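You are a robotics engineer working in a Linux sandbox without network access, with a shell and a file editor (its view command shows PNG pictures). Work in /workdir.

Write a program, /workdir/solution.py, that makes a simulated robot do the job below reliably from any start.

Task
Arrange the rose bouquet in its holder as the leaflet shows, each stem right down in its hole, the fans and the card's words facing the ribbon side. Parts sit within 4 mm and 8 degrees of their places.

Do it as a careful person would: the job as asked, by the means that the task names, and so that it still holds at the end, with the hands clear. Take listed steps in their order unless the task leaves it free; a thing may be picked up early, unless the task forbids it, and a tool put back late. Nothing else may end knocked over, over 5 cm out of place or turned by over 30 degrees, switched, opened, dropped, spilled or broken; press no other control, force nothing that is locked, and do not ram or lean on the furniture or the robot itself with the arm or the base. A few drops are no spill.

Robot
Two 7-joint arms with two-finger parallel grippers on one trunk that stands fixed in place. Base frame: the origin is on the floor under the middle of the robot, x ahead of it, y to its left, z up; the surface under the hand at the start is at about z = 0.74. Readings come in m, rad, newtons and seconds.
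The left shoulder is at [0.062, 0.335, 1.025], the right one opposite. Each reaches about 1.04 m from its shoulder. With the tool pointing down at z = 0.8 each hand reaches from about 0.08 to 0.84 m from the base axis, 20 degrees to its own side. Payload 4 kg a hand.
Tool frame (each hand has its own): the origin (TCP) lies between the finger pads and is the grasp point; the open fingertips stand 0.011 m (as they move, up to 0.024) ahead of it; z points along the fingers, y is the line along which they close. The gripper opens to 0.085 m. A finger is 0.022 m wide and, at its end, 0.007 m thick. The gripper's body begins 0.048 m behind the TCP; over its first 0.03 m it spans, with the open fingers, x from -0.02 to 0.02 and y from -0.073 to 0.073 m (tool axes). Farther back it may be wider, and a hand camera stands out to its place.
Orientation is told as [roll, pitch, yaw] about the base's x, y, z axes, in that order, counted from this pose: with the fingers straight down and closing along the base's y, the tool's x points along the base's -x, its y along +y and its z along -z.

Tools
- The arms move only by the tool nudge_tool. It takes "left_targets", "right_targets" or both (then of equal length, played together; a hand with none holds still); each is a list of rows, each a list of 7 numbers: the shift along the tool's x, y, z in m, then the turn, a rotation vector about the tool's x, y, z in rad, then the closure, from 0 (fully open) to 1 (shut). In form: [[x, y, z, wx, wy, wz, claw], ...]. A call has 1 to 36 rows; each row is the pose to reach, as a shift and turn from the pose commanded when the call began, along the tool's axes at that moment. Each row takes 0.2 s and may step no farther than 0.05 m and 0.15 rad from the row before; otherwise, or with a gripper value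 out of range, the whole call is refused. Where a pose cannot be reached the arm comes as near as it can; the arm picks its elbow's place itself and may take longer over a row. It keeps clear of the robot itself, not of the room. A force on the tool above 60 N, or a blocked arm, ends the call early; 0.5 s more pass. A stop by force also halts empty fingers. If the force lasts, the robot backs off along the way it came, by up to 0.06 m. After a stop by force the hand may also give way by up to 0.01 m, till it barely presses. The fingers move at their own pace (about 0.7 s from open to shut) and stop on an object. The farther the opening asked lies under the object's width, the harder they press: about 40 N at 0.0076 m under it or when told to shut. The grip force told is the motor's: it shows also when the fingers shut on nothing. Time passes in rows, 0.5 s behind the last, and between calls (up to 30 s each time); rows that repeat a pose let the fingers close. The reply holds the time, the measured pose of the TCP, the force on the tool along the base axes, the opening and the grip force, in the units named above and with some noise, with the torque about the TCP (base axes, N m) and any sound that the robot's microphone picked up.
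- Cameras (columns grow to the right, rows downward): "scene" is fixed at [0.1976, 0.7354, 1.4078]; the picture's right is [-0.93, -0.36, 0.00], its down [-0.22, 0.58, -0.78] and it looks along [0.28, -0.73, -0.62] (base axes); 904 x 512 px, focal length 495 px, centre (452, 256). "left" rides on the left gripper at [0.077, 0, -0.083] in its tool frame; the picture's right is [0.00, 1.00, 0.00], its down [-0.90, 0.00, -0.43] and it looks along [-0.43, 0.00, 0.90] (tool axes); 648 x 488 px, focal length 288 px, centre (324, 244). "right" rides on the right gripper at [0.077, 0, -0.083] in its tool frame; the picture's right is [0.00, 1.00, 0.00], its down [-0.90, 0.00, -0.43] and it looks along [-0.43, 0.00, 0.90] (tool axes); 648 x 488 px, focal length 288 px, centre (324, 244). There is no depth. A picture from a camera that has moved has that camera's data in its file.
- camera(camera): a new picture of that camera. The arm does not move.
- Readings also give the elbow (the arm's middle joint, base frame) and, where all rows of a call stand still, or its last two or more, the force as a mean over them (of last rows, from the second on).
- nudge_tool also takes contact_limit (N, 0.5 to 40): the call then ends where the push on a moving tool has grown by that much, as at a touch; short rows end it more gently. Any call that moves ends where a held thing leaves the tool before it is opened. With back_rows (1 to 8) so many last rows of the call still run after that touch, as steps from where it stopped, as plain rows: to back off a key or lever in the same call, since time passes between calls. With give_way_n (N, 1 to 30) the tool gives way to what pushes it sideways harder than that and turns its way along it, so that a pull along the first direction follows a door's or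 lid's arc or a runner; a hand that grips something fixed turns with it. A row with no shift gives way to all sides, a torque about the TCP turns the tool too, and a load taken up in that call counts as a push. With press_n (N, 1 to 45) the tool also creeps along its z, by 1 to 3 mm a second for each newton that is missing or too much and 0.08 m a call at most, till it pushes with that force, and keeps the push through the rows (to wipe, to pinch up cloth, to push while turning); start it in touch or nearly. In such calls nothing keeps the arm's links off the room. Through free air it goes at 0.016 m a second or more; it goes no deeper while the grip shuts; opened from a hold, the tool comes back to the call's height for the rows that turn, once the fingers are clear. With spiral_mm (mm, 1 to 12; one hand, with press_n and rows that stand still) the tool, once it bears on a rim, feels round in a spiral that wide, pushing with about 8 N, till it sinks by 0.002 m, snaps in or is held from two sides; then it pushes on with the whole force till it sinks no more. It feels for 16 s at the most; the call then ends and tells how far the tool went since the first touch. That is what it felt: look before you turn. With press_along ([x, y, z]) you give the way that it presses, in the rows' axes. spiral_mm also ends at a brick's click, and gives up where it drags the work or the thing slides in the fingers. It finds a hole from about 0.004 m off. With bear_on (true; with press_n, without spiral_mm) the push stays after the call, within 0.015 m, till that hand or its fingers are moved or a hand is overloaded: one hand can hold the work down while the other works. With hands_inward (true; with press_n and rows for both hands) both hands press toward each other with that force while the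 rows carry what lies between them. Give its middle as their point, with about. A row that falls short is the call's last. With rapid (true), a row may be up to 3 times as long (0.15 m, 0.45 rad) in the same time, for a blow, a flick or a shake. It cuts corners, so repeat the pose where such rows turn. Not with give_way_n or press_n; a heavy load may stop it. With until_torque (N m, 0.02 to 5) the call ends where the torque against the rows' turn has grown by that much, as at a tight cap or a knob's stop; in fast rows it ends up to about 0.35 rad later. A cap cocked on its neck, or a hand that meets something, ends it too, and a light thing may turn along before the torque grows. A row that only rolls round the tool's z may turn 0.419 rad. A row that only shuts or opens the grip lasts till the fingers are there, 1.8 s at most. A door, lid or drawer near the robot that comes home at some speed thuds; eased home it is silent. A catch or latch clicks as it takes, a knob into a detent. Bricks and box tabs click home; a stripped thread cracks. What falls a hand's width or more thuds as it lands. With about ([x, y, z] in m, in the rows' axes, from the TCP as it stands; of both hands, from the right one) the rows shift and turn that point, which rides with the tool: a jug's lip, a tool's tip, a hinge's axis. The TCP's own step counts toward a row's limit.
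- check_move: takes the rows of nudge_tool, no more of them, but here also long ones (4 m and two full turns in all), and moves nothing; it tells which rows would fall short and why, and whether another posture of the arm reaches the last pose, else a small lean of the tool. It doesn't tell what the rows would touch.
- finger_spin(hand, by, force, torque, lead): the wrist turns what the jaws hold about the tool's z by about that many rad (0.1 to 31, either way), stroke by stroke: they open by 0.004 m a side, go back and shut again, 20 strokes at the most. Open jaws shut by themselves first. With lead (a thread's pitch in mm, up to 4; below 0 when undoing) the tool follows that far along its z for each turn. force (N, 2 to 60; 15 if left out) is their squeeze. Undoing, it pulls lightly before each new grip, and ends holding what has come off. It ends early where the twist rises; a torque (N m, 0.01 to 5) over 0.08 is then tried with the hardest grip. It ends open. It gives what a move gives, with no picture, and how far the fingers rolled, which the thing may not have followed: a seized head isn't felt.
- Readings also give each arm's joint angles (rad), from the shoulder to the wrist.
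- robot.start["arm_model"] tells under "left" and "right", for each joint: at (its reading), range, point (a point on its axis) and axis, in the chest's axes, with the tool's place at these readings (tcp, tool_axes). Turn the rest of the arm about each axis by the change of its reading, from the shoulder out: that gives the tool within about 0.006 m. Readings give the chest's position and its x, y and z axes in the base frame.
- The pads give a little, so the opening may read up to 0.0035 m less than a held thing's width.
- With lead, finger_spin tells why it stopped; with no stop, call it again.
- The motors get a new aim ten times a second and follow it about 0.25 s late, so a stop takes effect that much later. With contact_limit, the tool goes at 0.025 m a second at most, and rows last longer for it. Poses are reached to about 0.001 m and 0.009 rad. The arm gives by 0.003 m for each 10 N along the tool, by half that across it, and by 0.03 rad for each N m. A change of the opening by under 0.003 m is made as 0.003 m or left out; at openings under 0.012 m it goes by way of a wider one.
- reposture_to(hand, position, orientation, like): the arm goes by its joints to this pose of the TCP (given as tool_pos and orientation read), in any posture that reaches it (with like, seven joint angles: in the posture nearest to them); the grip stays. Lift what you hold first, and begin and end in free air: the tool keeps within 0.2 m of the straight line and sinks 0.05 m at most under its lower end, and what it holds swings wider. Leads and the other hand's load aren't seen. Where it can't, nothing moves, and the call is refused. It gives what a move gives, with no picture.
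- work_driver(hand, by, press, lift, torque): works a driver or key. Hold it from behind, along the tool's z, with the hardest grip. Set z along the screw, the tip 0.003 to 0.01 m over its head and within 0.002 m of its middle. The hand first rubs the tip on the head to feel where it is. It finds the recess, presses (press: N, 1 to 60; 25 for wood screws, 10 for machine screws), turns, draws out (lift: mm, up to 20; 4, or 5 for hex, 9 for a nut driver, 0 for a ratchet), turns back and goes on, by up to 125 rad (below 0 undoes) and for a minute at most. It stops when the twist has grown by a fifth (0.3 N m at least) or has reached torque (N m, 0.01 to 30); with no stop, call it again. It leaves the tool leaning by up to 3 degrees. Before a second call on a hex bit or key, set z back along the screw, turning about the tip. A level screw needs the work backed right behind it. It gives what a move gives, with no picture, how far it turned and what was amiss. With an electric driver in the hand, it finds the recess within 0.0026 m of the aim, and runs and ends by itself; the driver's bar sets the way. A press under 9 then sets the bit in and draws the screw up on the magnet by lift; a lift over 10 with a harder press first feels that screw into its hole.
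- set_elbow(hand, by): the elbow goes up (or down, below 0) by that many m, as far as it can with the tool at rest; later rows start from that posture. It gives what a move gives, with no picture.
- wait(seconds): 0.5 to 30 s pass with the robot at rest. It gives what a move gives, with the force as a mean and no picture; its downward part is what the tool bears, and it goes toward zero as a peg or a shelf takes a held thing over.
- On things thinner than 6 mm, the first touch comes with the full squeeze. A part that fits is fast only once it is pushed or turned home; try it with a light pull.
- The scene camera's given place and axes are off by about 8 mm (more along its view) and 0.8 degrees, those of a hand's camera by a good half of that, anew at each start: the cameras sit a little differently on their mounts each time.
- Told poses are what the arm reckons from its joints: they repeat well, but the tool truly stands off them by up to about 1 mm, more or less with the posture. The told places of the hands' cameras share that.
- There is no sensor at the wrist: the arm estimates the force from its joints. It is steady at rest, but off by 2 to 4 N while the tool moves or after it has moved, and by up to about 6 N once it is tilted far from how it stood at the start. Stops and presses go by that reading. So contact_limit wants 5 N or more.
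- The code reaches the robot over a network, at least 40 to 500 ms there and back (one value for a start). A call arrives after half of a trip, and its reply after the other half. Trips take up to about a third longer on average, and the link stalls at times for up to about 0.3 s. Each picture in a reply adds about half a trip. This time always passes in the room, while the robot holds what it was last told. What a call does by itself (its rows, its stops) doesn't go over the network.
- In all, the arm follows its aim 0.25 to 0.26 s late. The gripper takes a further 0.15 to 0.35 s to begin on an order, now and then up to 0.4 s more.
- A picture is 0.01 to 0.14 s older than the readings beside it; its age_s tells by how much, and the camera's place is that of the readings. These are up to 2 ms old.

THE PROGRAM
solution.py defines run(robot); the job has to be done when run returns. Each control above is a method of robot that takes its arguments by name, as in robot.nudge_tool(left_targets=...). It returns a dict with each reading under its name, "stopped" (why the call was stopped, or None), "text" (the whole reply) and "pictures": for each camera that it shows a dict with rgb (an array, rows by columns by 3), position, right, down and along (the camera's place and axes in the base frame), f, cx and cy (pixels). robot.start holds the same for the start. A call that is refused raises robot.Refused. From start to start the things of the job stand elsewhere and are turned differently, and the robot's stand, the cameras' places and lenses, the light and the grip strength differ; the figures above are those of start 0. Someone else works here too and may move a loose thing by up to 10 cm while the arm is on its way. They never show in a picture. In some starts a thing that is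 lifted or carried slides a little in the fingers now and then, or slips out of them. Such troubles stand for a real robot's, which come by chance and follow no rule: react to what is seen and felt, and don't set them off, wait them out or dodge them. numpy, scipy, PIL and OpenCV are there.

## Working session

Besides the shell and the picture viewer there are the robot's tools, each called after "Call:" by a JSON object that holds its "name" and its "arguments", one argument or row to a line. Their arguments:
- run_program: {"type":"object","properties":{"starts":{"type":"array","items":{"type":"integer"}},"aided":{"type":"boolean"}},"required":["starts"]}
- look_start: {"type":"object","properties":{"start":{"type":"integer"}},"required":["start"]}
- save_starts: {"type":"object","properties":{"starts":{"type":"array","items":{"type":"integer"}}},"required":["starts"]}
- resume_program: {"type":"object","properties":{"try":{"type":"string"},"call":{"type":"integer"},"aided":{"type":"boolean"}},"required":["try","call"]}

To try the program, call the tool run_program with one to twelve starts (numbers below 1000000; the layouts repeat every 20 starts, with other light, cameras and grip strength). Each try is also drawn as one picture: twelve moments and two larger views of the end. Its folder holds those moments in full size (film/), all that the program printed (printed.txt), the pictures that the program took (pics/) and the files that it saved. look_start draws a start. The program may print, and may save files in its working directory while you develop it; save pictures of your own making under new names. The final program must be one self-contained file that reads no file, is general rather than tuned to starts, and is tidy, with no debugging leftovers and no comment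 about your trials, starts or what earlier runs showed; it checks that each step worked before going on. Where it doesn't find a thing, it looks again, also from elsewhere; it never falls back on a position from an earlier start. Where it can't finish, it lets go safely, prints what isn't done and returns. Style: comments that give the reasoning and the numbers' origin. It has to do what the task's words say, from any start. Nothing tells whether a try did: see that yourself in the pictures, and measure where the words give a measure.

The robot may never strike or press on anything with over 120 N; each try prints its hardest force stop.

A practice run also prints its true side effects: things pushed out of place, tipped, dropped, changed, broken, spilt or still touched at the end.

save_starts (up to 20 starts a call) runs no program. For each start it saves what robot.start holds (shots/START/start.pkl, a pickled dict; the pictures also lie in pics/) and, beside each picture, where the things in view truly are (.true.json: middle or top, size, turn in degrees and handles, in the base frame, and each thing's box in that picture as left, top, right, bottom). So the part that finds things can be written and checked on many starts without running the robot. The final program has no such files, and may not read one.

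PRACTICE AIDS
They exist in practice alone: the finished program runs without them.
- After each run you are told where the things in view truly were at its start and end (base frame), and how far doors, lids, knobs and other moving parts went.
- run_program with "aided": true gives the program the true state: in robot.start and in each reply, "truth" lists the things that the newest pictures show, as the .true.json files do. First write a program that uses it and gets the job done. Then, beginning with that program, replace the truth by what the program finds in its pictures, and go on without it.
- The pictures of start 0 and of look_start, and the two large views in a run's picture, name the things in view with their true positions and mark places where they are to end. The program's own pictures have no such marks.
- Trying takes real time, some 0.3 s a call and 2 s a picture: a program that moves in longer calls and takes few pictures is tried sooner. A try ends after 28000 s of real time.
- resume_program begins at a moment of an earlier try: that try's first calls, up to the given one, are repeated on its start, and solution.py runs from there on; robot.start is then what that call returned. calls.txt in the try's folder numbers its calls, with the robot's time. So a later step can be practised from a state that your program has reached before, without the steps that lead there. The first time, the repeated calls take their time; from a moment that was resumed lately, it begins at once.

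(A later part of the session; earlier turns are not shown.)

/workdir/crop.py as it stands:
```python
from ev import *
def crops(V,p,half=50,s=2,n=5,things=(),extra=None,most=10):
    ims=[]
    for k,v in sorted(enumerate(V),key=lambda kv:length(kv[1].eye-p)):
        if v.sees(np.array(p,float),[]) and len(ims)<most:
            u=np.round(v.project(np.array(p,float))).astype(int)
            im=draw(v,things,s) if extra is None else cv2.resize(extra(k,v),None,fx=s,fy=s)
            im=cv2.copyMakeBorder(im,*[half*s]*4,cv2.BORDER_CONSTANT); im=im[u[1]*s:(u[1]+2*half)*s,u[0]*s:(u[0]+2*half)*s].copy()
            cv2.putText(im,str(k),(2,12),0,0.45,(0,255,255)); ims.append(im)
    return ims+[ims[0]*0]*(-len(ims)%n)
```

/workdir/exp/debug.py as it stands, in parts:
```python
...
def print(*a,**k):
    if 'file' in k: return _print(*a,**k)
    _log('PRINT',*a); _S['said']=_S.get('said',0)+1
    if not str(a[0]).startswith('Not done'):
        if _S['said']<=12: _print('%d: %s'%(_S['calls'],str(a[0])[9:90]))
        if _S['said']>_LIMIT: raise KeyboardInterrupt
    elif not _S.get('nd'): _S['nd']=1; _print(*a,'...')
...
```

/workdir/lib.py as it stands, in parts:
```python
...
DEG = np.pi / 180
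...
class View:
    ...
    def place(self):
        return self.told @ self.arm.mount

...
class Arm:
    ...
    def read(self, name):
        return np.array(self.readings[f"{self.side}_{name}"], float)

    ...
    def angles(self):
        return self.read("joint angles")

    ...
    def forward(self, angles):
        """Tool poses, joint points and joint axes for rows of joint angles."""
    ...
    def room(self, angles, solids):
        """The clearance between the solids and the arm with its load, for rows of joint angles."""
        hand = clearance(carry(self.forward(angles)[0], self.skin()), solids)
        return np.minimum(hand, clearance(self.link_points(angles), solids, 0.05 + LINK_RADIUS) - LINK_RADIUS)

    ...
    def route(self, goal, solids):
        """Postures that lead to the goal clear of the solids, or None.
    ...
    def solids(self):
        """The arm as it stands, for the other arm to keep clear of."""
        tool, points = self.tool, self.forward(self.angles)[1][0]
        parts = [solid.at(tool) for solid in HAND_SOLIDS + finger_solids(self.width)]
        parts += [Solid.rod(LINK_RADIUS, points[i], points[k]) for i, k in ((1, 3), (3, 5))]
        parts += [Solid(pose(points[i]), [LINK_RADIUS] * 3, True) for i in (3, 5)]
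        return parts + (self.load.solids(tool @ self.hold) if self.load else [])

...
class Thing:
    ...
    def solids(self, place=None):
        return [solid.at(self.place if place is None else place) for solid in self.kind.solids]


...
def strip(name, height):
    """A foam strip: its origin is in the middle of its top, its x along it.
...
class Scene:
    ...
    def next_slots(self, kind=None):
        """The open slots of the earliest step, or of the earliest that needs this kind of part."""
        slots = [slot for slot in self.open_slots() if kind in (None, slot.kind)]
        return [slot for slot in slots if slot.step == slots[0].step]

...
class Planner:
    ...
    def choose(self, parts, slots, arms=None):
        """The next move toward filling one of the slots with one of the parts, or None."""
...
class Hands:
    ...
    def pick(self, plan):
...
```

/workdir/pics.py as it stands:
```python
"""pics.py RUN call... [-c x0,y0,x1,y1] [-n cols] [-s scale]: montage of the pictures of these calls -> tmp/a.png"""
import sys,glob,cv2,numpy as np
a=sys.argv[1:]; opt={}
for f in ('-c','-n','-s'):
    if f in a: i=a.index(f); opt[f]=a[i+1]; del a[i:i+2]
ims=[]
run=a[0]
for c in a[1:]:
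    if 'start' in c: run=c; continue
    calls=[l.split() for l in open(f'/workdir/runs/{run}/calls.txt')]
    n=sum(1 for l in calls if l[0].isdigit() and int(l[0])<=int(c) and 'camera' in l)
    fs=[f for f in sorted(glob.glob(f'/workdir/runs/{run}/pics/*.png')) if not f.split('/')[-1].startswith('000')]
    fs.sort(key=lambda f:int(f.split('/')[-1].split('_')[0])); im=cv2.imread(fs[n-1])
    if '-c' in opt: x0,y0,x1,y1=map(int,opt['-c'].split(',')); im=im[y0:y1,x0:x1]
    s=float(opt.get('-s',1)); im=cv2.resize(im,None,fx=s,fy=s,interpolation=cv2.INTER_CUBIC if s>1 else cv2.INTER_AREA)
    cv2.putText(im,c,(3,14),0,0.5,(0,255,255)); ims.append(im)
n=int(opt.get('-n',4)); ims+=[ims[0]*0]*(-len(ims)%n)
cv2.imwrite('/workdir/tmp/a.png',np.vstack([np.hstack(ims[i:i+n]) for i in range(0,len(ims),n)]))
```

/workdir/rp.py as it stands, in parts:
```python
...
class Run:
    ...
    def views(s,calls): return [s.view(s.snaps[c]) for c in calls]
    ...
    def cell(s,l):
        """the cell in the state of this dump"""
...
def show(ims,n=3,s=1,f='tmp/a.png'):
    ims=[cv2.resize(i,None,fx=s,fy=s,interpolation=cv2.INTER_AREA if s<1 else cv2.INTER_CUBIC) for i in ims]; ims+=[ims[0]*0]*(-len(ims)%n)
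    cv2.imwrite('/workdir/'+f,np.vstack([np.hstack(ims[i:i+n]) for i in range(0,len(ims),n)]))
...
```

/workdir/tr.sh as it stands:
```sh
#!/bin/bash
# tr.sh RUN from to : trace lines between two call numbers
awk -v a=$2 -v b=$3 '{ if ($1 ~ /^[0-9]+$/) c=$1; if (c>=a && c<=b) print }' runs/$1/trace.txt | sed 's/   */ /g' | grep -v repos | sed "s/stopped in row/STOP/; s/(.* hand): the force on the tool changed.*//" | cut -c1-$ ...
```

```bash
cd /workdir; ./tr.sh 023_start113 520 586 150 | grep -v "take_stock\|choose" ; echo; ./tr.sh 023_start112 900 956 150 | grep -v "take_stock\|choose"; echo; ./tr.sh 023_start114 1130 1189 150| grep -v "take_stock\|choose"
```

```text
 525 884.0 < follow holder moved False 0.49 pics [519, 522, 525] [0.1s]
 525 884.0 < measure_holes holde@[0.428 0.035 0.775] t0 s0.59 err[-0.2 -1. 0. ] tt0 6:[-0. -0.6] 7:[-0.1 -0.7] 8:[-0.2 -0.9] 10:[ 0.3 -0.1] 11:[ 0.1 -
 525 884.0 > look_closely right red r@[ 0.508 -0.398 0.802] t0 s0.90 err[ 0.3 0.8 -0. ] tt2
 536 902.1 < follow rack moved False 0.73 pics [529, 532, 536] [0.0s]
 card@[ 0.582 -0.404 0.828] t4 s0.77 err[-0.3 0.8 -0.2] tt3
 red r@[ 0.508 -0.398 0.802] t1 s0.91 err[ 0.4 1. -0. ] tt2
 red r@[ 0.433 -0.397 0.802] t2 s0.91 err[-0.4 0.7 -0. ] tt2
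 eucal@[ 0.59 -0.322 0.827] t2 s0.83 err[ 0.3 0.2 -0. ] tt3 [0.2s]
 536 902.1 > pick red rose [ 0.5086 -0.3975 0.85 ]
 537 905.9 r nudge [ 0.5204 -0.3828 1.0056] F [ 0.2 -2. 2. ] w51.3 g0 
 541 909.5 < still_there True 0.64 red r@[ 0.508 -0.398 0.802] t1 s0.91 err[ 0.4 1. -0. ] tt2 [0.1s]
 542 913.0 r nudge 6.0 [ 0.5085 -0.3972 0.8612] F [-0.8 -2.3 0.8] w51.3 g0 
 543 915.2 r nudge 6.0 [ 0.5089 -0.3972 0.8505] F [-0.1 -2.3 2.6] w51.3 g0 
 545 917.8 r nudge [ 0.5088 -0.3975 0.8508] F [-0.1 -1.7 1.9] w41.1 g40 
 546 921.7 > gauge_stem 
 560 943.3 < find_held 0.93 pics [554, 556, 558, 560] [0.7s]
 560 943.3 < gauge_stem tip [ 0.6 2.7 -0.9] tilt [ 0.2 -2. ] red r@[ 0.405 -0.207 0.924] t2 s0.00 err[ 0.4 -0. -0.3] tt1 [1.4s]
 560 943.3 INDUCED [0.0037 0.0014 0. ]
 560 943.3 > seat red rose in hole 1 of the middle row goal [0.4985 0.0692 0.774 ]
 565 953.0 < follow holder moved False 0.33 pics [565] [0.0s]
 566 958.9 r nudge 6.0 [0.5034 0.0693 0.9197] F [-0.8 -0.8 2.1] w40.5 g38 
 567 959.9 r nudge 6.0 [0.5028 0.0707 0.9202] F [-1.4 0.3 2.5] w40.5 g39 
 570 965.7 r nudge 6.0 [0.5033 0.0711 0.9009] F [ 0.7 -0.7 5.7] w40.5 g38 
 571 965.7 likeness 0.84 569 571
 572 968.2 r nudge 7.0 [0.5035 0.071 0.8962] F [ 0. -1.6 5.4] w40.5 g38 STOP 8 
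 573 971.4 r nudge 12.0 [0.5033 0.0711 0.8943] F [ 1.1 -2. 6.6] w40.5 g38 STOP 12 
 574 972.4 > let_go off [ 0.6 0.4 18.5] mm
 575 974.8 r nudge [0.5031 0.0702 0.8965] F [-0.8 -1.6 0.2] w46.9 g0 
 576 977.8 > inspect right
 585 990.7 < follow holder moved False 0.48 pics [579, 582, 585] [0.1s]
 585 990.7 < measure_holes holde@[0.428 0.035 0.775] t0 s0.59 err[-0.2 -0.6 0. ] tt0 7:[ 0.3 -0.7] 8:[ 0.2 -0.8] 10:[0.5 0. ] 11:[ 0.4 -0.8] 12:[0.5 0
 585 990.7 ! SETBACK inspect the red rose in hole 1 of the middle row is not to be seen in its place
 585 990.7 PRINT Setback: the red rose in hole 1 of the middle row is not to be seen in its place
 585 990.7 > survey_table 

 901 1626.0 < follow holder moved False 0.14 pics [901] [0.2s]
 902 1631.3 r nudge 6.0 [0.565 0.1505 0.9383] F [-0.4 0. -0.7] w40.8 g40 
 903 1632.5 r nudge 6.0 [0.565 0.1505 0.9364] F [-0.8 0.1 -1.2] w40.8 g39 
 906 1638.8 r nudge 6.0 [0.5655 0.1501 0.9176] F [ 0.8 -0.2 2. ] w40.8 g39 
 907 1638.8 likeness 0.89 905 907
 908 1641.6 r nudge 7.0 [0.5652 0.1502 0.9129] F [-0.3 0.2 2.5] w40.8 g39 STOP 8 
 909 1646.0 r nudge 12.0 [0.5657 0.1496 0.9057] F [-0.2 0.5 5. ] w40.8 g39 STOP 18 
 910 1647.2 > let_go off [ 0.9 -0.6 13.2] mm
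 911 1649.5 r nudge [0.5655 0.1496 0.9074] F [-0.7 1.1 -1.1] w47.2 g1 
 912 1652.7 > look_closely right red r@[ 0.508 -0.242 0.768] t84 s0.90 err[1.2 1.6 3. ] tt86
 926 1676.1 < follow rack moved False 0.77 pics [916, 919, 922, 926] [0.0s]
 red r@[ 0.508 -0.243 0.768] t84 s0.92 err[1.3 1.2 3.3] tt86 [0.3s]
 926 1676.1 > pick red rose [ 0.5197 -0.2883 0.7795]
 927 1679.5 r nudge [ 0.494 -0.2104 0.932 ] F [-0.5 -1.2 -1.1] w15.9 g0 
 935 1691.2 < still_there True 0.10 red r@[ 0.508 -0.243 0.768] t84 s0.92 err[1.3 1.2 3.3] tt86 [0.1s]
 936 1695.4 r nudge 6.0 [ 0.5272 -0.2958 0.7869] F [ 0.3 -1.4 0.3] w15.9 g0 
 937 1698.0 r nudge 6.0 [ 0.519 -0.288 0.7796] F [ 0. -1.1 0.1] w15.9 g0 
 939 1701.1 r nudge [ 0.5192 -0.2881 0.7794] F [ 0.4 -1.1 0.3] w4.8 g36 
 940 1704.8 > lay_down 
 943 1714.5 r nudge 6.0 [ 0.5672 -0.4811 0.8129] F [-0.1 -0.2 0.3] w4.8 g37 
 944 1717.8 r nudge 6.0 [ 0.5682 -0.4826 0.7942] F [-0.5 -2.9 4.7] w4.8 g37 
 944 1717.8 > let_go off [ 0.7 -1.3 -0.6] mm
 945 1720.0 r nudge [ 0.5681 -0.4824 0.7944] F [-1.3 -0.6 1.1] w12.8 g0 
 946 1723.2 < lay_down red r@[ 0.542 -0.45 0.755] t80 s1.00 err[ -37.8 -106.3 -1.4] tt85 [4.4s]
 946 1723.2 > inspect right
 955 1740.4 < follow holder moved False 0.35 pics [949, 952, 955] [0.1s]
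 955 1740.4 < measure_holes holde@[0.522 0.119 0.775] t0 s0.54 err[ 1.8 -0.1 -0. ] tt0 10:[0.2 0.7] 12:[0.1 0.7] 13:[1.2 0.2] 14:[0.3 0.7] 15:[-0.3 -0
 955 1740.4 ! SETBACK inspect the red rose in hole 4 of the back row is not to be seen in its place
 955 1740.4 PRINT Setback: the red rose in hole 4 of the back row is not to be seen in its place
 955 1740.4 > survey_table 

 red r@[ 0.522 -0.547 0.756] t82 s0.92 err[-1.2 -0.4 0.8] tt83 [0.2s]
1134 1836.2 > pick red rose [ 0.4819 -0.5771 0.7753]
1135 1839.4 r nudge [ 0.5239 -0.5334 0.9192] F [ 1.3 0.3 -1.9] w50.8 g0 
1141 1847.2 < still_there True 0.47 red r@[ 0.522 -0.547 0.756] t82 s0.92 err[-1.2 -0.4 0.8] tt83 [0.1s]
1142 1850.8 r nudge 6.0 [ 0.4744 -0.579 0.7839] F [ 0.8 1.9 -0.4] w50.8 g0 
1143 1852.9 r nudge 6.0 [ 0.4823 -0.5773 0.7757] F [ 1.2 0. -1.6] w50.8 g0 
1145 1856.0 r nudge [ 0.4825 -0.5774 0.7757] F [-0.1 0.8 -1.1] w41.2 g32 
1146 1859.5 > gauge_stem 
1160 1882.5 < find_held 0.90 pics [1154, 1156, 1158, 1160] [0.6s]
1160 1882.5 < gauge_stem tip [ 2.3 1.4 -1.5] tilt [-3.3 -0.7] red r@[ 0.476 -0.271 0.905] t53 s0.00 err[-0.2 0.7 -0.4] tt52 [1.7s]
1160 1882.5 INDUCED [-0.0034 0.0021 0. ]
1160 1882.5 > seat red rose in hole 2 of the back row goal [0.5229 0.056 0.794 ]
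1167 1894.6 < follow holder moved False 0.09 pics [1167] [0.2s]
1168 1900.5 r nudge 6.0 [0.5019 0.0574 0.9432] F [ 1.9 0.3 -0.5] w41.2 g31 
1169 1901.4 r nudge 6.0 [0.502 0.0574 0.9435] F [ 1.9 0.3 -0.4] w41.2 g31 
1172 1907.1 r nudge 6.0 [0.5016 0.0575 0.9229] F [0.7 3.7 3.2] w41.2 g31 
1173 1907.1 likeness 0.98 1171 1173
1174 1909.1 r nudge 7.0 [0.5018 0.058 0.9198] F [2.5 1.3 3.1] w41.2 g31 STOP 6 
1175 1913.1 r nudge 12.0 [0.5024 0.0579 0.912 ] F [-1.2 1.7 7.7] w41.2 g31 STOP 17 
1176 1914.1 > let_go off [ 0.5 -0.1 12.8] mm
1177 1916.6 r nudge [0.5022 0.0575 0.915 ] F [-0.7 1.2 -1.6] w46.4 g0 
1178 1919.6 > inspect right
1188 1939.8 < follow holder moved False 0.30 pics [1181, 1185, 1188] [0.1s]
1188 1939.8 < measure_holes holde@[0.482 0.009 0.775] t0 s0.56 err[0.7 0.1 0. ] tt0 12:[-0.5 0.1] 13:[0.1 0.6] 14:[-0.5 0.5] 15:[-0.4 -0. ] 16:[ 0.4 -
1188 1939.8 ! SETBACK inspect the red rose in hole 2 of the back row is not to be seen in its place
1188 1939.8 PRINT Setback: the red rose in hole 2 of the back row is not to be seen in its place
1188 1939.8 > survey_table 
```

```bash
cd /workdir; ./tr.sh 023_start113 586 650 150 | grep -v "choose\|follow" | head -12; ./tr.sh 023_start112 956 1020 150 | grep -v "choose\|follow"| head -12; ./tr.sh 023_start114 1189 1255 150| grep -v "choose\|follow"| head -12; python3 - <<'EOF'
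from crop import *
ims=[]
for n,cs,p in (('023_start113',[579,582,585],[0.4985,0.0692,0.84]),('023_start112',[949,952,955],[0.565,0.15,0.86]),('023_start114',[1181,1185,1188],[0.5229,0.056,0.86])):
    r=Run(n); V=r.views(cs); a=crops(V,p,half=110,s=2,n=3); ims+=a[:3]
show(ims,n=3)
EOF
```

```text
 646 1048.1 > take_stock pics [588, 591, 594, 597, 600, 603, 606, 609, 612, 615, 618, 621, 624, 627, 630, 633, 637, 640, 643, 646]
 646 1048.1 < take_stock 10 loose
 fan@[0.583 0.249 0.843] t3 s0.92
 fan@[0.567 0.363 0.843] t1 s0.92
 card@[ 0.581 -0.405 0.828] t4 s0.93 err[-0.5 0.4 -0.2] tt3
 red r@[ 0.514 -0.242 0.802] t2 s0.96 err[ 0.4 0.8 -0.1] tt3
 red r@[ 0.433 -0.398 0.802] t2 s0.97 err[-0.5 0.5 -0. ] tt2
 white@[ 0.389 -0.231 0.766] t81 s0.96 err[ 1.1 -2.4 1.7] tt84
 white@[ 0.364 -0.438 0.762] t88 s0.84 err[-2.6 -1.9 1.8] tt89
 eucal@[ 0.567 -0.192 0.757] t80 s0.91 err[-0.9 -4.8 0.7] tt79
 eucal@[ 0.59 -0.322 0.827] t2 s0.75 err[ 0.2 0.3 -0. ] tt3
 NEW red r@[0.641 0.059 0.792] t180 s0.87 err[-0.2 -0.6 -1.9] tt180 [3.3s]
1017 1815.0 > take_stock pics [959, 962, 965, 968, 971, 974, 978, 981, 984, 987, 990, 993, 996, 999, 1002, 1005, 1008, 1011, 1014, 1017]
1017 1815.0 < take_stock 7 loose
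 fan@[0.642 0.343 0.843] t4 s0.89
 fan@[0.607 0.452 0.843] t2 s0.91
 card@[ 0.629 -0.258 0.828] t5 s0.95 err[ 1.1 -0.2 -0.3] tt4
 eucal@[ 0.641 -0.13 0.785] t116 s0.78 err[ 2. 4.4 -1.5] tt117
 eucal@[ 0.625 -0.032 0.755] t93 s0.92 err[-2.9 1.7 -0. ] tt92
 red r@[ 0.551 -0.454 0.756] t81 s0.97 err[0.7 0.6 0.8] tt83
 NEW red r@[0.575 0.155 0.876] t40 s0.93 err[9.1 7.8 3. ] tt24 [2.2s]
1017 1815.0 > inspect left
1249 1992.9 > take_stock pics [1191, 1194, 1197, 1200, 1203, 1206, 1209, 1213, 1216, 1219, 1222, 1225, 1228, 1231, 1234, 1237, 1240, 1243, 1246, 1249]
1249 1992.9 < take_stock 6 loose
 fan@[0.589 0.262 0.843] t2 s0.92
 fan@[0.553 0.371 0.843] t1 s0.92
 card@[ 0.577 -0.36 0.828] t4 s0.94 err[-0.3 0.3 -0.2] tt3
 eucal@[ 0.66 -0.212 0.754] t94 s0.87 err[ 0.5 0.7 -0.8] tt92
 eucal@[ 0.685 -0.372 0.753] t94 s0.72 err[ 2.9 5.3 -2.3] tt92
 NEW red r@[0.486 0.03 0.877] t39 s0.93 err[-15.7 -25.7 4.3] tt25 [1.9s]
1249 1992.9 > inspect left
```

View /workdir/tmp/a.png

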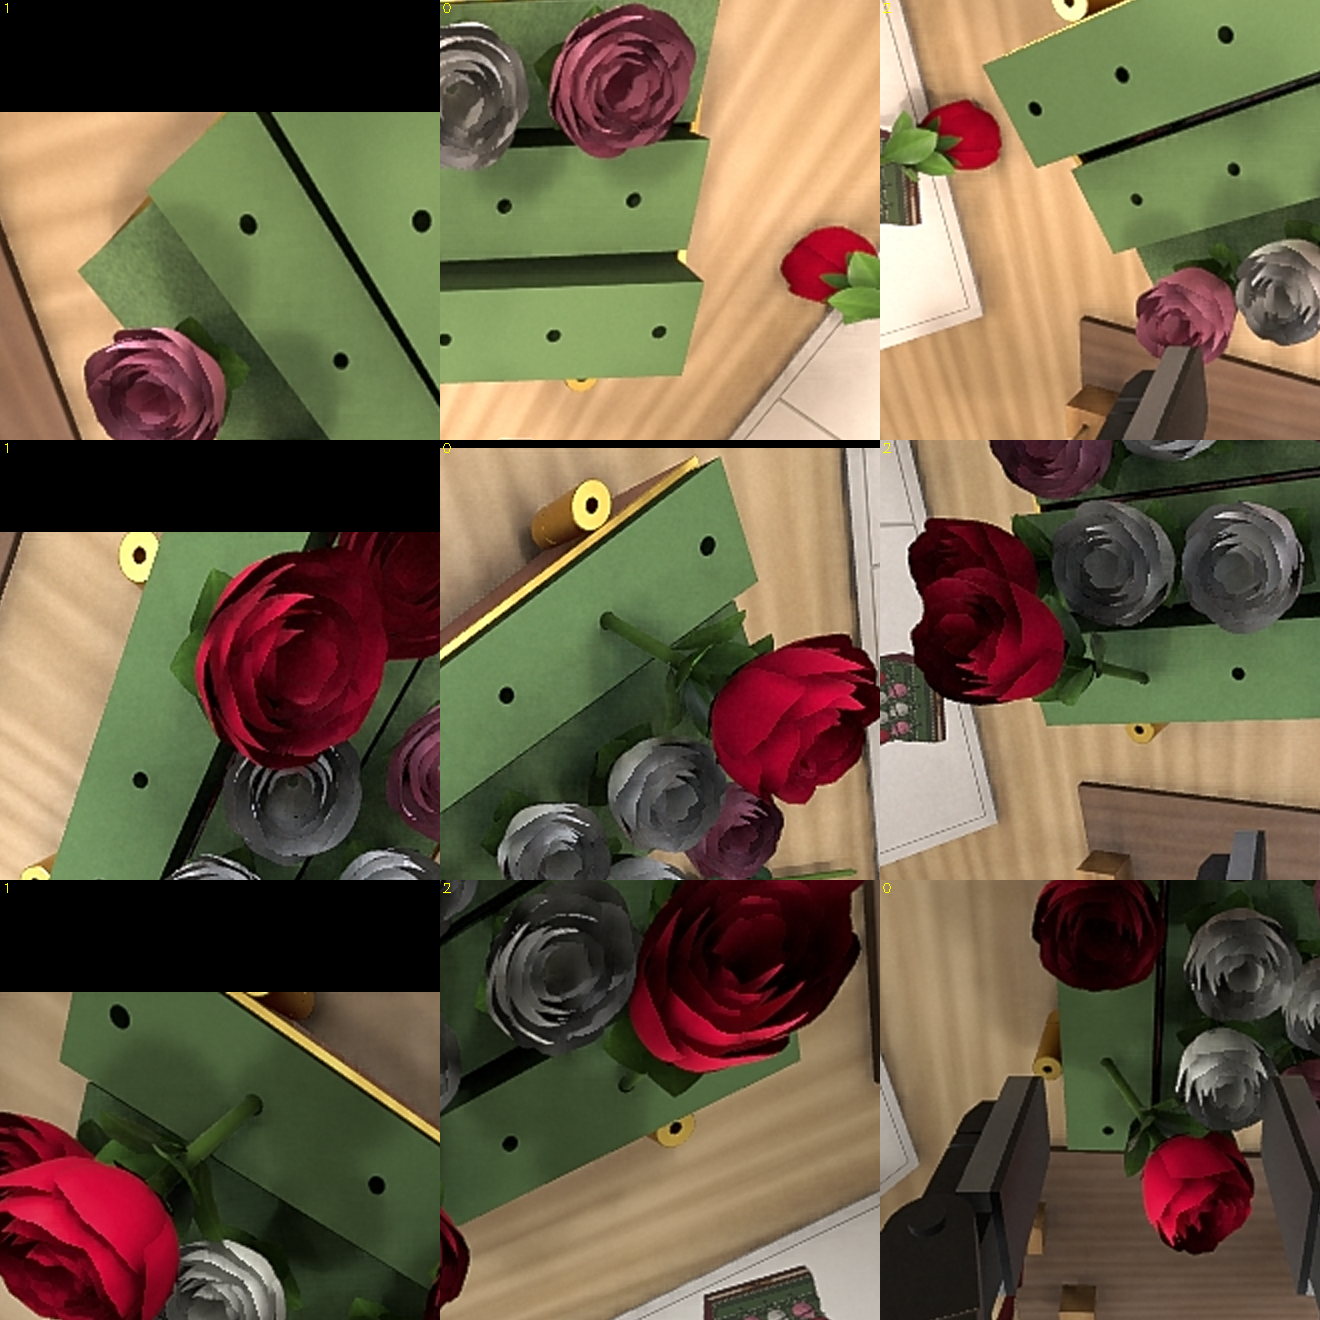

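```bash
cd /workdir; python3 - <<'EOF'
import glob,re
import numpy as np
rows=[]
for r in sorted(glob.glob('runs/023_start*')):
    L=open(r+'/trace.txt').read().split('\n'); ind=False; cur=None
    for l in L:
        if '> pick' in l: ind=False
        if '< gauge_stem' in l: ind=False; g=re.search(r'err\[(.*?)\]',l)
        if 'INDUCED' in l: ind=True
        if '> seat' in l and 'strip' not in l and 'rack' not in l:
            cur=[r[-3:],l.split()[0],l.split('seat')[1].split(' in ')[0].strip()[:7],'IND' if ind else '   ']
        elif cur is not None:
            m=re.search(r'nudge (\d+)\.0 \[(.*?)\] F \[(.*?)\] w\S+ g\S+ ?(stopped)?',l)
            if m: cur.append('%s:%.0f/%.0f%s'%(m[1],float(m[2].split()[2])*1e3,float(m[3].split()[2]),'*' if m[4] else ''))
            m=re.search(r'likeness (\S+)',l)
            if m: cur.append('L'+m[1])
            m=re.search(r'let_go off \[(.*?)\]',l)
            if m or 'SETBACK' in l:
                cur.append('=> '+(m[1].split()[2] if m else 'FAIL')); rows.append(cur); cur=None
for c in rows:
    if c[3]=='IND' or len(c)>11: print(' '.join(c[:4]),' '.join(c[5:])[:200] if len(c)<30 else ' '.join(c[5:17])+' ... '+' '.join(c[-6:]))
print()
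for c in rows:
    if not(c[3]=='IND' or len(c)>11): print(c[2],' '.join(c[5:]),end=' | ')
EOF
python3 pics.py 023_start113 569 571 -n 2 -s 1
```

```text
110 378 white r IND 6:901/2 6:886/3* L0.98 6:879/1 L0.97 7:855/2* => -1.2
110 442 red ros IND 6:921/0 6:911/2* L0.90 6:911/1* L0.87 6:910/2* L0.89 6:911/1* L0.91 6:912/2* L0.92 6:899/3 L0.91 7:874/3* => -1.8
110 524 white r IND 6:922/1 6:904/3* L0.94 6:908/2* L0.96 6:912/2* L0.95 6:911/2* L0.93 6:913/2* L0.93 6:912/2* ... 6:913/3* L0.92 6:900/2 L0.95 7:876/2* => -1.4
110 1004 eucalyp IND 6:886/0 6:873/0* 6:864/0 7:849/1 => 1.2
110 1263 fan IND 6:1007/2 6:1002/2* 6:985/3 7:968/3* => -1.5
111 263 pink ro IND 6:900/-0 6:890/3* L0.99 6:892/2* L0.99 6:878/2 L0.98 7:855/1* => -0.5
111 388 white r IND 6:899/0 6:891/2* L0.96 6:890/1* L0.96 6:892/3* L0.96 6:892/2* L0.97 6:877/1 L0.91 7:856/1* => 0.3
111 464 red ros IND 6:919/-1 6:907/2* L0.95 6:906/2* L0.96 6:896/2 L0.91 7:870/2* => -4.2
111 680 red ros IND 6:920/1 6:905/3* L0.98 6:898/1 L0.88 7:875/2* => 0.5
111 1148 eucalyp IND 6:986/1 6:974/3* L0.93 6:975/3* L0.94 6:976/2* L0.93 6:964/2 L0.74 7:937/1* => -6.1
111 1281 fan IND 6:1006/1 6:1000/0* 6:1000/1* 6:1000/0* 6:1000/1* 6:984/-0 7:965/0* => -2.8
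112 531 pink ro IND 6:899/-1 6:886/1* L0.81 6:892/-0* L0.97 6:876/0 L0.75 7:855/0* => 0.5
112 781 white r IND 6:924/-1 6:909/1* L0.97 6:914/-0* L0.97 6:910/-0* L0.98 6:915/-0* L0.98 6:909/1* L0.96 6:909/1* ... 6:910/-0* L0.97 6:902/0 L0.97 7:878/0* => -1.7
112 896 red ros IND 6:936/-1 6:918/2 L0.89 7:913/2* 12:906/5* => 13.2
112 1069 red ros IND 6:935/0 6:920/0* L0.96 6:927/2* L0.97 6:928/-1* L0.99 6:928/1* L0.99 6:921/2* L0.96 6:928/1* ... L0.98 6:928/1* L0.99 6:923/0* L0.98 => FAIL
112 1408 eucalyp IND 6:885/-1 6:871/0* 6:868/1* 6:863/-1 7:860/-1* 12:858/-0* => 9.3
112 1833 card     6:998/-1 6:988/-0* 6:986/-0* 6:992/-1* 6:988/-0* 6:976/-1 7:958/-0* => 4.5
113 308 white r IND 6:900/2 6:885/4* L0.90 6:886/5* L0.89 6:886/4* L0.89 6:886/2* L0.89 6:877/1 L0.90 7:856/2* => 0.3
113 424 pink ro IND 6:901/0 6:886/3* L0.82 6:886/1* L0.79 6:890/4* L0.77 6:879/0 L0.76 7:856/2* => -0.
113 560 red ros IND 6:920/2 6:901/6 L0.84 7:896/5* 12:894/7* => 18.5
114 305 pink ro IND 6:899/0 6:884/3* L0.84 6:889/2* L0.86 6:887/2* L0.85 6:890/-2* L0.82 6:877/1 L0.88 7:855/2* => 0.2
114 384 white r IND 6:900/-0 6:892/1* L0.99 6:886/1* L0.99 6:888/3* L0.99 6:877/-1 L0.99 7:856/0* => 0.6
114 637 red ros IND 6:919/-0 6:909/0* L0.93 6:909/2* L0.93 6:910/2* L0.94 6:911/0* L0.94 6:897/-1 L0.93 7:874/3* => -0.6
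114 858 white r IND 6:921/-1 6:913/0* L0.95 6:911/2* L0.94 6:908/1* L0.95 6:911/2* L0.94 6:911/3* L0.92 6:905/-1* L0.90 6:900/1 L0.70 7:877/3* => -0.2
114 952 red ros     6:944/0 6:927/1* L0.90 6:930/0* L0.89 6:936/0* L0.95 6:936/2* L0.96 6:922/0 L0.92 7:897/1* => -3.5
114 1160 red ros IND 6:944/-0 6:923/3 L0.98 7:920/3* 12:912/8* => 12.8
114 1528 eucalyp IND 6:893/1 6:874/1* 6:884/2* 6:878/0* 6:883/3* 6:876/3* 6:885/2* 6:879/3* 6:881/2* 6:883/3* 6:870/0 7:855/0 => 1.1
115 270 pink ro IND 6:900/0 6:883/4* L0.97 6:876/-1 L0.98 7:853/1* => -2.6
115 334 white r IND 6:901/-1 6:878/-1 L0.98 7:857/0* => 0.1
115 401 pink ro IND 6:895/-2 6:880/1* L0.96 6:873/-1 L0.96 7:851/0* => 0.2
115 1487 eucalyp IND 6:894/0 6:876/2* 6:873/-2 7:855/-2 => 0.9
115 1634 eucalyp IND 6:983/-0 6:974/3* L0.99 6:978/3* L0.99 6:976/2* L0.98 6:974/0* L0.98 6:971/3* L0.97 6:977/-0* ... L0.99 6:962/4 L0.84 7:960/1* 12:955/5* => 14.4

pink ro 6:901/1 6:879/1 L0.97 7:856/2* => -1. | pink ro 6:900/-1 6:879/1 L0.97 7:856/3* => -0.9 | white r 6:924/1 6:901/1 L0.89 7:878/3* => -2.1 | red ros 6:920/-0 6:898/-0 L0.77 7:876/1* => -0.5 | red ros 6:943/-1 6:919/1 L0.86 7:898/-0* => -0.3 | red ros 6:941/1 6:919/0 L0.78 7:896/1* => -1. | eucalyp 6:986/1 6:964/2 L0.47 7:938/1* => -3.6 | card 6:998/2 6:976/1 7:952/2* => -1.8 | fan 6:1007/0 6:985/3 7:964/1* => -4.4 | pink ro 6:900/1 6:878/1 L0.87 7:856/2* => 0.3 | white r 6:919/0 6:896/1 L0.93 7:871/2* => -3.5 | white r 6:925/1 6:903/1 L0.91 7:880/1* => -0.6 | red ros 6:939/1 6:916/1 L0.90 7:892/2* => -2.3 | red ros 6:944/0 6:921/-0 L0.86 7:898/1* => -0.4 | eucalyp 6:986/2 6:964/1 L0.40 => FAIL | eucalyp 6:986/1 6:965/2 L0.57 7:938/1* => -3.5 | card 6:998/1 6:975/2 7:959/3* => 5.3 | pink ro 6:900/-1 6:878/1 L0.84 7:856/0* => -0.5 | white r 6:901/-0 6:878/1 L0.97 7:856/1*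 => -0.3 | red ros 6:920/-1 6:898/0 L0.97 7:875/1* => -1.8 | red ros 6:920/-0 6:897/0 L0.95 7:873/0* => -2.1 | white r 6:920/0 6:898/0 L0.78 7:874/1* => -1.9 | red ros 6:934/1 6:912/1 L0.89 7:890/1* => 0.8 | red ros 6:939/-1 6:917/-0 L0.97 7:894/0* => -1.6 | eucalyp 6:982/0 6:960/0 L0.76 7:936/0* => -0.4 | fan 6:1005/0 6:982/2 7:965/2* => -1.5 | fan 6:1004/-3 6:982/-4 7:964/-3* => -3. | pink ro 6:901/3 6:878/2 L0.89 7:855/2* => -0.6 | red ros 6:920/3 6:899/1 L0.94 7:875/3* => -1.5 | red ros 6:920/1 6:897/0 L0.92 7:874/2* => -1.7 | white r 6:925/-1 6:903/0 L0.87 7:879/2* => -2.1 | white r 6:928/0 6:906/2 L0.83 7:882/2* => -1.1 | red ros 6:940/1 6:919/1 L0.98 7:891/0* => -4.4 | red ros 6:937/-1 6:914/-1 L0.75 7:887/1* => -5.1 | eucalyp 6:987/1 6:963/0 L0.68 7:939/1* => -2.5 | eucalyp 6:892/-1 6:870/-2 7:854/-2 => 0.6 | pink ro 6:900/1 6:877/1 L0.99 7:856/0* => 0.2 | red ros 6:918/-1 6:896/1 L0.98 7:874/1* => -0.4 | white r 6:918/0 6:897/0 L0.95 7:874/0* => 0.2 | red ros 6:939/1 6:917/-0 L0.77 7:885/-1* L0.64 => FAIL | red ros 6:938/1 6:916/0 L0.84 7:891/0* => -2.5 | eucalyp 6:987/-0 6:964/1 L0.38 => FAIL | eucalyp 6:986/-1 6:964/3 L0.72 7:934/4* L0.60 => FAIL | eucalyp 6:987/-0 6:964/2 L0.80 7:937/2* => -5.6 | red ros 6:918/-1 6:896/-2 L0.86 7:874/-0* => -0.7 | red ros 6:923/0 6:900/0 L0.93 7:875/-1* => -3. | white r 6:919/-1 6:897/0 L0.78 7:874/1* => -0.6 | white r 6:921/1 6:899/-1 L0.82 7:876/-1* => -0.7 | red ros 6:938/-1 6:916/0 L0.97 7:891/0* => -3.3 | red ros 6:940/-0 6:924/0 L0.94 7:924/0 L0.93 => FAIL | red ros 6:941/-2 6:918/0 L0.94 7:893/2* => -2.9 | 
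```

View /workdir/tmp/a.png

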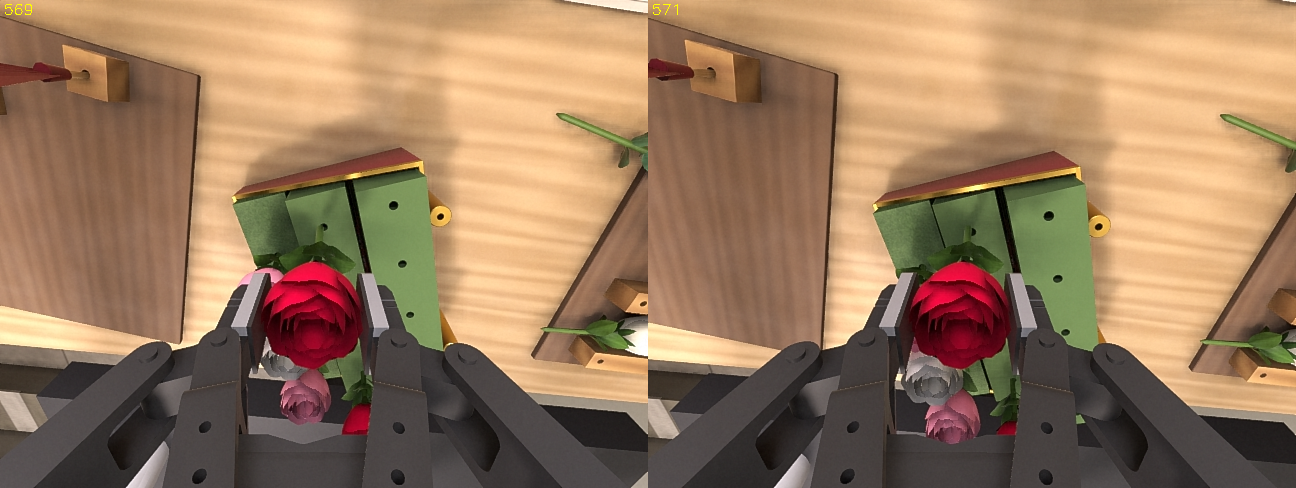

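```bash
cd /workdir; ./tr.sh 023_start115 596 612 260; sed -n 600,610p runs/023_start115/calls.txt; ./tr.sh 023_start113 1490 1530 200 | tail -5; grep -c "w0.033\|w0.031" runs/023*/trace.txt; python3 - <<'EOF'
from crop import *
for k in range(110,116):
    r=Run(f'023_start{k}'); l=r.all('choose')[-1]; c=r.cell(l); sc=c.scene
    print(k,'table',sc.table.place[:2,3].round(3),round(np.arctan2(sc.table.place[1,0],sc.table.place[0,0])/DEG,1),'rack',sc.rack.place[:2,3].round(2),'holder',sc.holder.place[:2,3].round(2),'leaflet',sc.leaflet.place[:2,3].round(2))
EOF
```

```text
 605 1041.4 > take_stock pics [594, 598, 601, 605]
 605 1041.4 < take_stock 9 loose
 white@[ 0.51 -0.533 0.758] t85 s0.91 err[-0.9 -0.3 1.3] tt86 [0.2s]
 605 1041.4 > choose 1
 605 1041.4 < choose right white@[ 0.51 -0.533 0.758] t85 s0.91 err[-0.9 -0.3 1.3] tt86 slant 40 w0.041 cost 1.7 -> white rose in hole 2 of the middle row [1.3s]
 605 1041.4 > pick white rose [ 0.4636 -0.5492 0.771 ]
 606 1044.6 r nudge [ 0.479 -0.5401 0.9195] F [-0.3 0.9 -0.8] w50.8 g0 
 608 1047.1 r nudge [ 0.4226 -0.548 0.8451] F [-0.2 0.5 0.8] w50.8 g0 STOP 8 (right hand): the arm was blocked (upper arm on somet
 608 1047.1 ! SETBACK pick the right arm was stopped on its way: STOP 8 (right hand): the arm was blocked (upper arm on something outside); the commanded pose is now the measured one
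 608 1047.1 PRINT Setback: the right arm was stopped on its way: STOP 8 (right hand): the arm was blocked (upper arm on something outside); the commanded pose is now the measured one
 608 1047.1 > survey_table 
600 1035.5 s nudge_tool
601 1035.5 s camera
602 1035.7 s check_move
603 1039.1 s nudge_tool
604 1041.4 s reposture_to
605 1041.5 s camera
606 1044.6 s nudge_tool
607 1044.8 s check_move
608 1047.1 s nudge_tool
609 1048.1 s check_move
610 1052.0 s nudge_tool
 fan@[0.582 0.25 0.843] t2 s0.93 err[ 1.1 1.2 -2. ] tt2
 fan@[0.566 0.363 0.843] t1 s0.92 err[ 1.2 0.3 -2. ] tt2 [1.7s]
1527 2432.4 ! SETBACK survey_table the left arm refused a move: it found no way there; nothing moved
1527 2432.4 PRINT Setback: the left arm refused a move: it found no way there; nothing moved
1527 2432.4 > survey_table 
runs/023_start110/trace.txt:0
runs/023_start111/trace.txt:0
runs/023_start112/trace.txt:8
runs/023_start113/trace.txt:0
runs/023_start114/trace.txt:2
runs/023_start115/trace.txt:3
110 table [ 0.262 -0.769] 0.0 rack [ 0.47 -0.3 ] holder [ 0.42 -0.01] leaflet [ 0.7  -0.02]
111 table [ 0.209 -0.67 ] -0.1 rack [ 0.41 -0.18] holder [0.37 0.09] leaflet [0.61 0.12]
112 table [ 0.312 -0.67 ] 0.1 rack [ 0.51 -0.18] holder [0.52 0.12] leaflet [0.73 0.11]
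113 table [ 0.259 -0.768] -0.3 rack [ 0.47 -0.32] holder [0.43 0.04] leaflet [ 0.66 -0.02]
114 table [ 0.259 -0.768] -0.2 rack [ 0.46 -0.28] holder [0.49 0.02] leaflet [0.69 0.01]
115 table [ 0.313 -0.718] 0.2 rack [ 0.51 -0.23] holder [0.53 0.08] leaflet [0.73 0.03]
```

```bash
cd /workdir; grep "w0.033\|w0.031" runs/023*/trace.txt | sed 's/   */ /g' | cut -c1-200 | uniq -f3; python3 - <<'EOF'
from crop import *
r=Run('023_start115'); l=r.get('choose',605); c=r.cell(l); sc=c.scene; P=Planner(c); arm=c.right
print('q now',arm.angles.round(2), 'elbow',arm.forward(arm.angles)[1][0,3].round(3))
plan=P.choose([sc.loose[i] for i in l['parts']],sc.next_slots(),[arm]); print(plan.pick.posture.round(2),arm.forward(plan.pick.posture)[0][0,:3,3],arm.forward(plan.pick.posture)[1][0].round(3))
arm.opening=0.051
w=arm.route(plan.pick.posture,sc.solids()+c.left.solids()); print(len(w)); 
for q in w[::3]: print(q.round(2),arm.forward(q)[0][0,:3,3].round(3),arm.forward(q)[1][0,3].round(3),arm.room(q[None],sc.solids()).round(3))
print([ (c2,s['q']['right'].round(2)) for c2,s in r.snaps.items() if 595<c2<615])
print(arm.lowest,arm.highest)
EOF
ls runs/023_start115/film
```

```text
runs/023_start112/trace.txt:1464 2628.1 < choose left eucal@[0.42 0.66 0.757] t92 s1.00 slant 15 w0.031 cost 2.0 -> eucalyptus sprig in hole 5 of the back row [1.0s]
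runs/023_start112/trace.txt:1486 2666.2 < choose left eucal@[0.415 0.66 0.754] t92 s0.91 err[-1.3 1.1 -1.1] tt92 slant 15 w0.031 cost 4.1 -> eucalyptus sprig in hole 5 of the back row [32.3s]
runs/023_start112/trace.txt:1486 2666.2 < choose left eucal@[0.415 0.66 0.754] t92 s0.91 err[-1.3 1.1 -1.1] tt92 slant 15 w0.031 cost 4.1 -> eucalyptus sprig in hole 5 of the back row [35.0s]
runs/023_start112/trace.txt:1532 2795.7 < choose left eucal@[0.414 0.66 0.755] t92 s0.91 err[-1.6 1. -0.5] tt92 slant 15 w0.031 cost 4.3 -> eucalyptus sprig in hole 5 of the back row [32.3s]
runs/023_start112/trace.txt:1555 2861.7 < choose left eucal@[0.415 0.66 0.754] t92 s0.91 err[-1.3 1.1 -0.7] tt92 slant 15 w0.031 cost 3.7 -> eucalyptus sprig in hole 5 of the back row [31.6s]
runs/023_start112/trace.txt:1628 3076.1 < choose left eucal@[ 0.553 -0.179 0.827] t0 s1.00 err[ 0. -0.2 -95. ] tt0 slant 15 w0.031 cost 1.7 -> eucalyptus sprig in hole 5 of the back row [3.0s]
runs/023_start112/trace.txt:1647 3108.2 < choose left eucal@[ 0.56 -0.186 0.826] t7 s0.88 err[ 2.5 -3.9 -0.6] tt4 slant 30 w0.033 cost 7.1 -> eucalyptus sprig in hole 5 of the back row [28.2s]
runs/023_start112/trace.txt:1647 3108.2 < choose left eucal@[ 0.56 -0.186 0.826] t7 s0.88 err[ 2.5 -3.9 -0.6] tt4 slant 30 w0.033 cost 7.1 -> eucalyptus sprig in hole 5 of the back row [33.3s]
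runs/023_start114/trace.txt:1651 2748.9 < choose right eucal@[ 0.425 -0.357 0.827] t0 s1.00 err[ -0.6 0.1 -96. ] tt0 slant 15 w0.031 cost 1.8 -> eucalyptus sprig in hole 1 of the back row [3.1s]
runs/023_start114/trace.txt:1673 2784.7 < choose right eucal@[ 0.423 -0.353 0.827] t3 s0.90 err[-1.9 2.6 -0.1] tt2 slant 15 w0.031 cost 1.8 -> eucalyptus sprig in hole 1 of the back row [1.5s]
runs/023_start115/trace.txt:1589 2673.4 < choose left eucal@[ 0.475 -0.23 0.827] t0 s1.00 err[ 31.1 -10.8 -81. ] tt62 slant 15 w0.031 cost 1.8 -> eucalyptus sprig in hole 1 of the back row [3.2s]
runs/023_start115/trace.txt:1608 2702.2 < choose left eucal@[ 0.479 -0.235 0.827] t5 s0.90 err[ 0.4 -1.3 0.7] tt5 slant 30 w0.033 cost 7.1 -> eucalyptus sprig in hole 1 of the back row [26.4s]
runs/023_start115/trace.txt:1608 2702.2 < choose left eucal@[ 0.479 -0.235 0.827] t5 s0.90 err[ 0.4 -1.3 0.7] tt5 slant 30 w0.033 cost 7.1 -> eucalyptus sprig in hole 1 of the back row [30.5s]
q now [-0.66  0.4  -0.02  1.85 -0.4   0.75 -1.85] elbow [ 0.187 -0.435  1.412]
[-1.09  0.72 -0.01  2.34 -1.8   0.77  0.18] [ 0.4213 -0.5568  0.8128] [[ 0.06  -0.33   0.896]
 [ 0.055 -0.332  1.025]
 [ 0.114 -0.458  1.183]
 [ 0.184 -0.577  1.342]
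 [ 0.198 -0.589  1.134]
 [ 0.203 -0.596  1.028]
 [ 0.321 -0.575  0.912]]
35
[-0.66  0.4  -0.02  1.85 -0.4   0.75 -1.85] [ 0.48 -0.54  0.92] [ 0.187 -0.435  1.412] [0.047]
[-0.7   0.41 -0.02  1.89 -0.5   0.75 -1.7 ] [ 0.472 -0.53   0.912] [ 0.186 -0.442  1.41 ] [0.04]
[-0.75  0.42 -0.02  1.96 -0.65  0.75 -1.49] [ 0.464 -0.518  0.903] [ 0.183 -0.451  1.408] [0.032]
[-0.8   0.44 -0.02  2.02 -0.8   0.74 -1.27] [ 0.458 -0.511  0.897] [ 0.18  -0.461  1.406] [0.026]
[-0.86  0.45 -0.02  2.08 -0.95  0.74 -1.06] [ 0.453 -0.508  0.893] [ 0.175 -0.471  1.404] [0.023]
[-0.91  0.46 -0.02  2.14 -1.1   0.74 -0.85] [ 0.449 -0.51   0.89 ] [ 0.17  -0.48   1.402] [0.022]
[-0.96  0.47 -0.03  2.2  -1.25  0.74 -0.63] [ 0.444 -0.516  0.887] [ 0.165 -0.49   1.4  ] [0.024]
[-1.02  0.48 -0.03  2.26 -1.4   0.74 -0.42] [ 0.437 -0.527  0.884] [ 0.159 -0.499  1.397] [0.028]
[-1.07  0.5  -0.03  2.33 -1.55  0.73 -0.2 ] [ 0.426 -0.541  0.88 ] [ 0.152 -0.508  1.395] [0.035]
[-1.08  0.56 -0.02  2.35 -1.66  0.74 -0.04] [ 0.423 -0.546  0.862] [ 0.159 -0.528  1.382] [0.035]
[-1.08  0.64 -0.02  2.37 -1.76  0.76  0.1 ] [ 0.423 -0.546  0.836] [ 0.175 -0.554  1.362] [0.035]
[-1.07  0.7  -0.01  2.37 -1.83  0.77  0.19] [ 0.422 -0.546  0.818] [ 0.185 -0.57   1.347] [0.036]
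[(598, array([-0.26,  0.76,  0.02,  1.2 ,  0.19,  1.46,  0.6 ])), (601, array([-0.29,  0.59,  0.3 ,  1.48, -0.27,  1.21, -0.54])), (605, array([-0.66,  0.4 , -0.02,  1.85, -0.4 ,  0.75, -1.85])), (611, array([-0.07,  0.57,  0.03,  1.  , -0.01,  1.58, -2.44])), (614, array([-0.3 , -0.15,  0.05,  1.94, -0.34,  1.14, -2.08]))]
[-3.0543 -2.1991 -3.0543  0.0349 -3.0543 -2.042  -3.0543] [3.0543 2.1991 3.0543 2.5307 3.0543 2.042  3.0543]
00_0s.png
01_97s.png
02_201s.png
03_410s.png
04_795s.png
05_1091s.png
06_1665s.png
07_2284s.png
08_2955s.png
09_3451s.png
10_4034s.png
11_4695s.png
```

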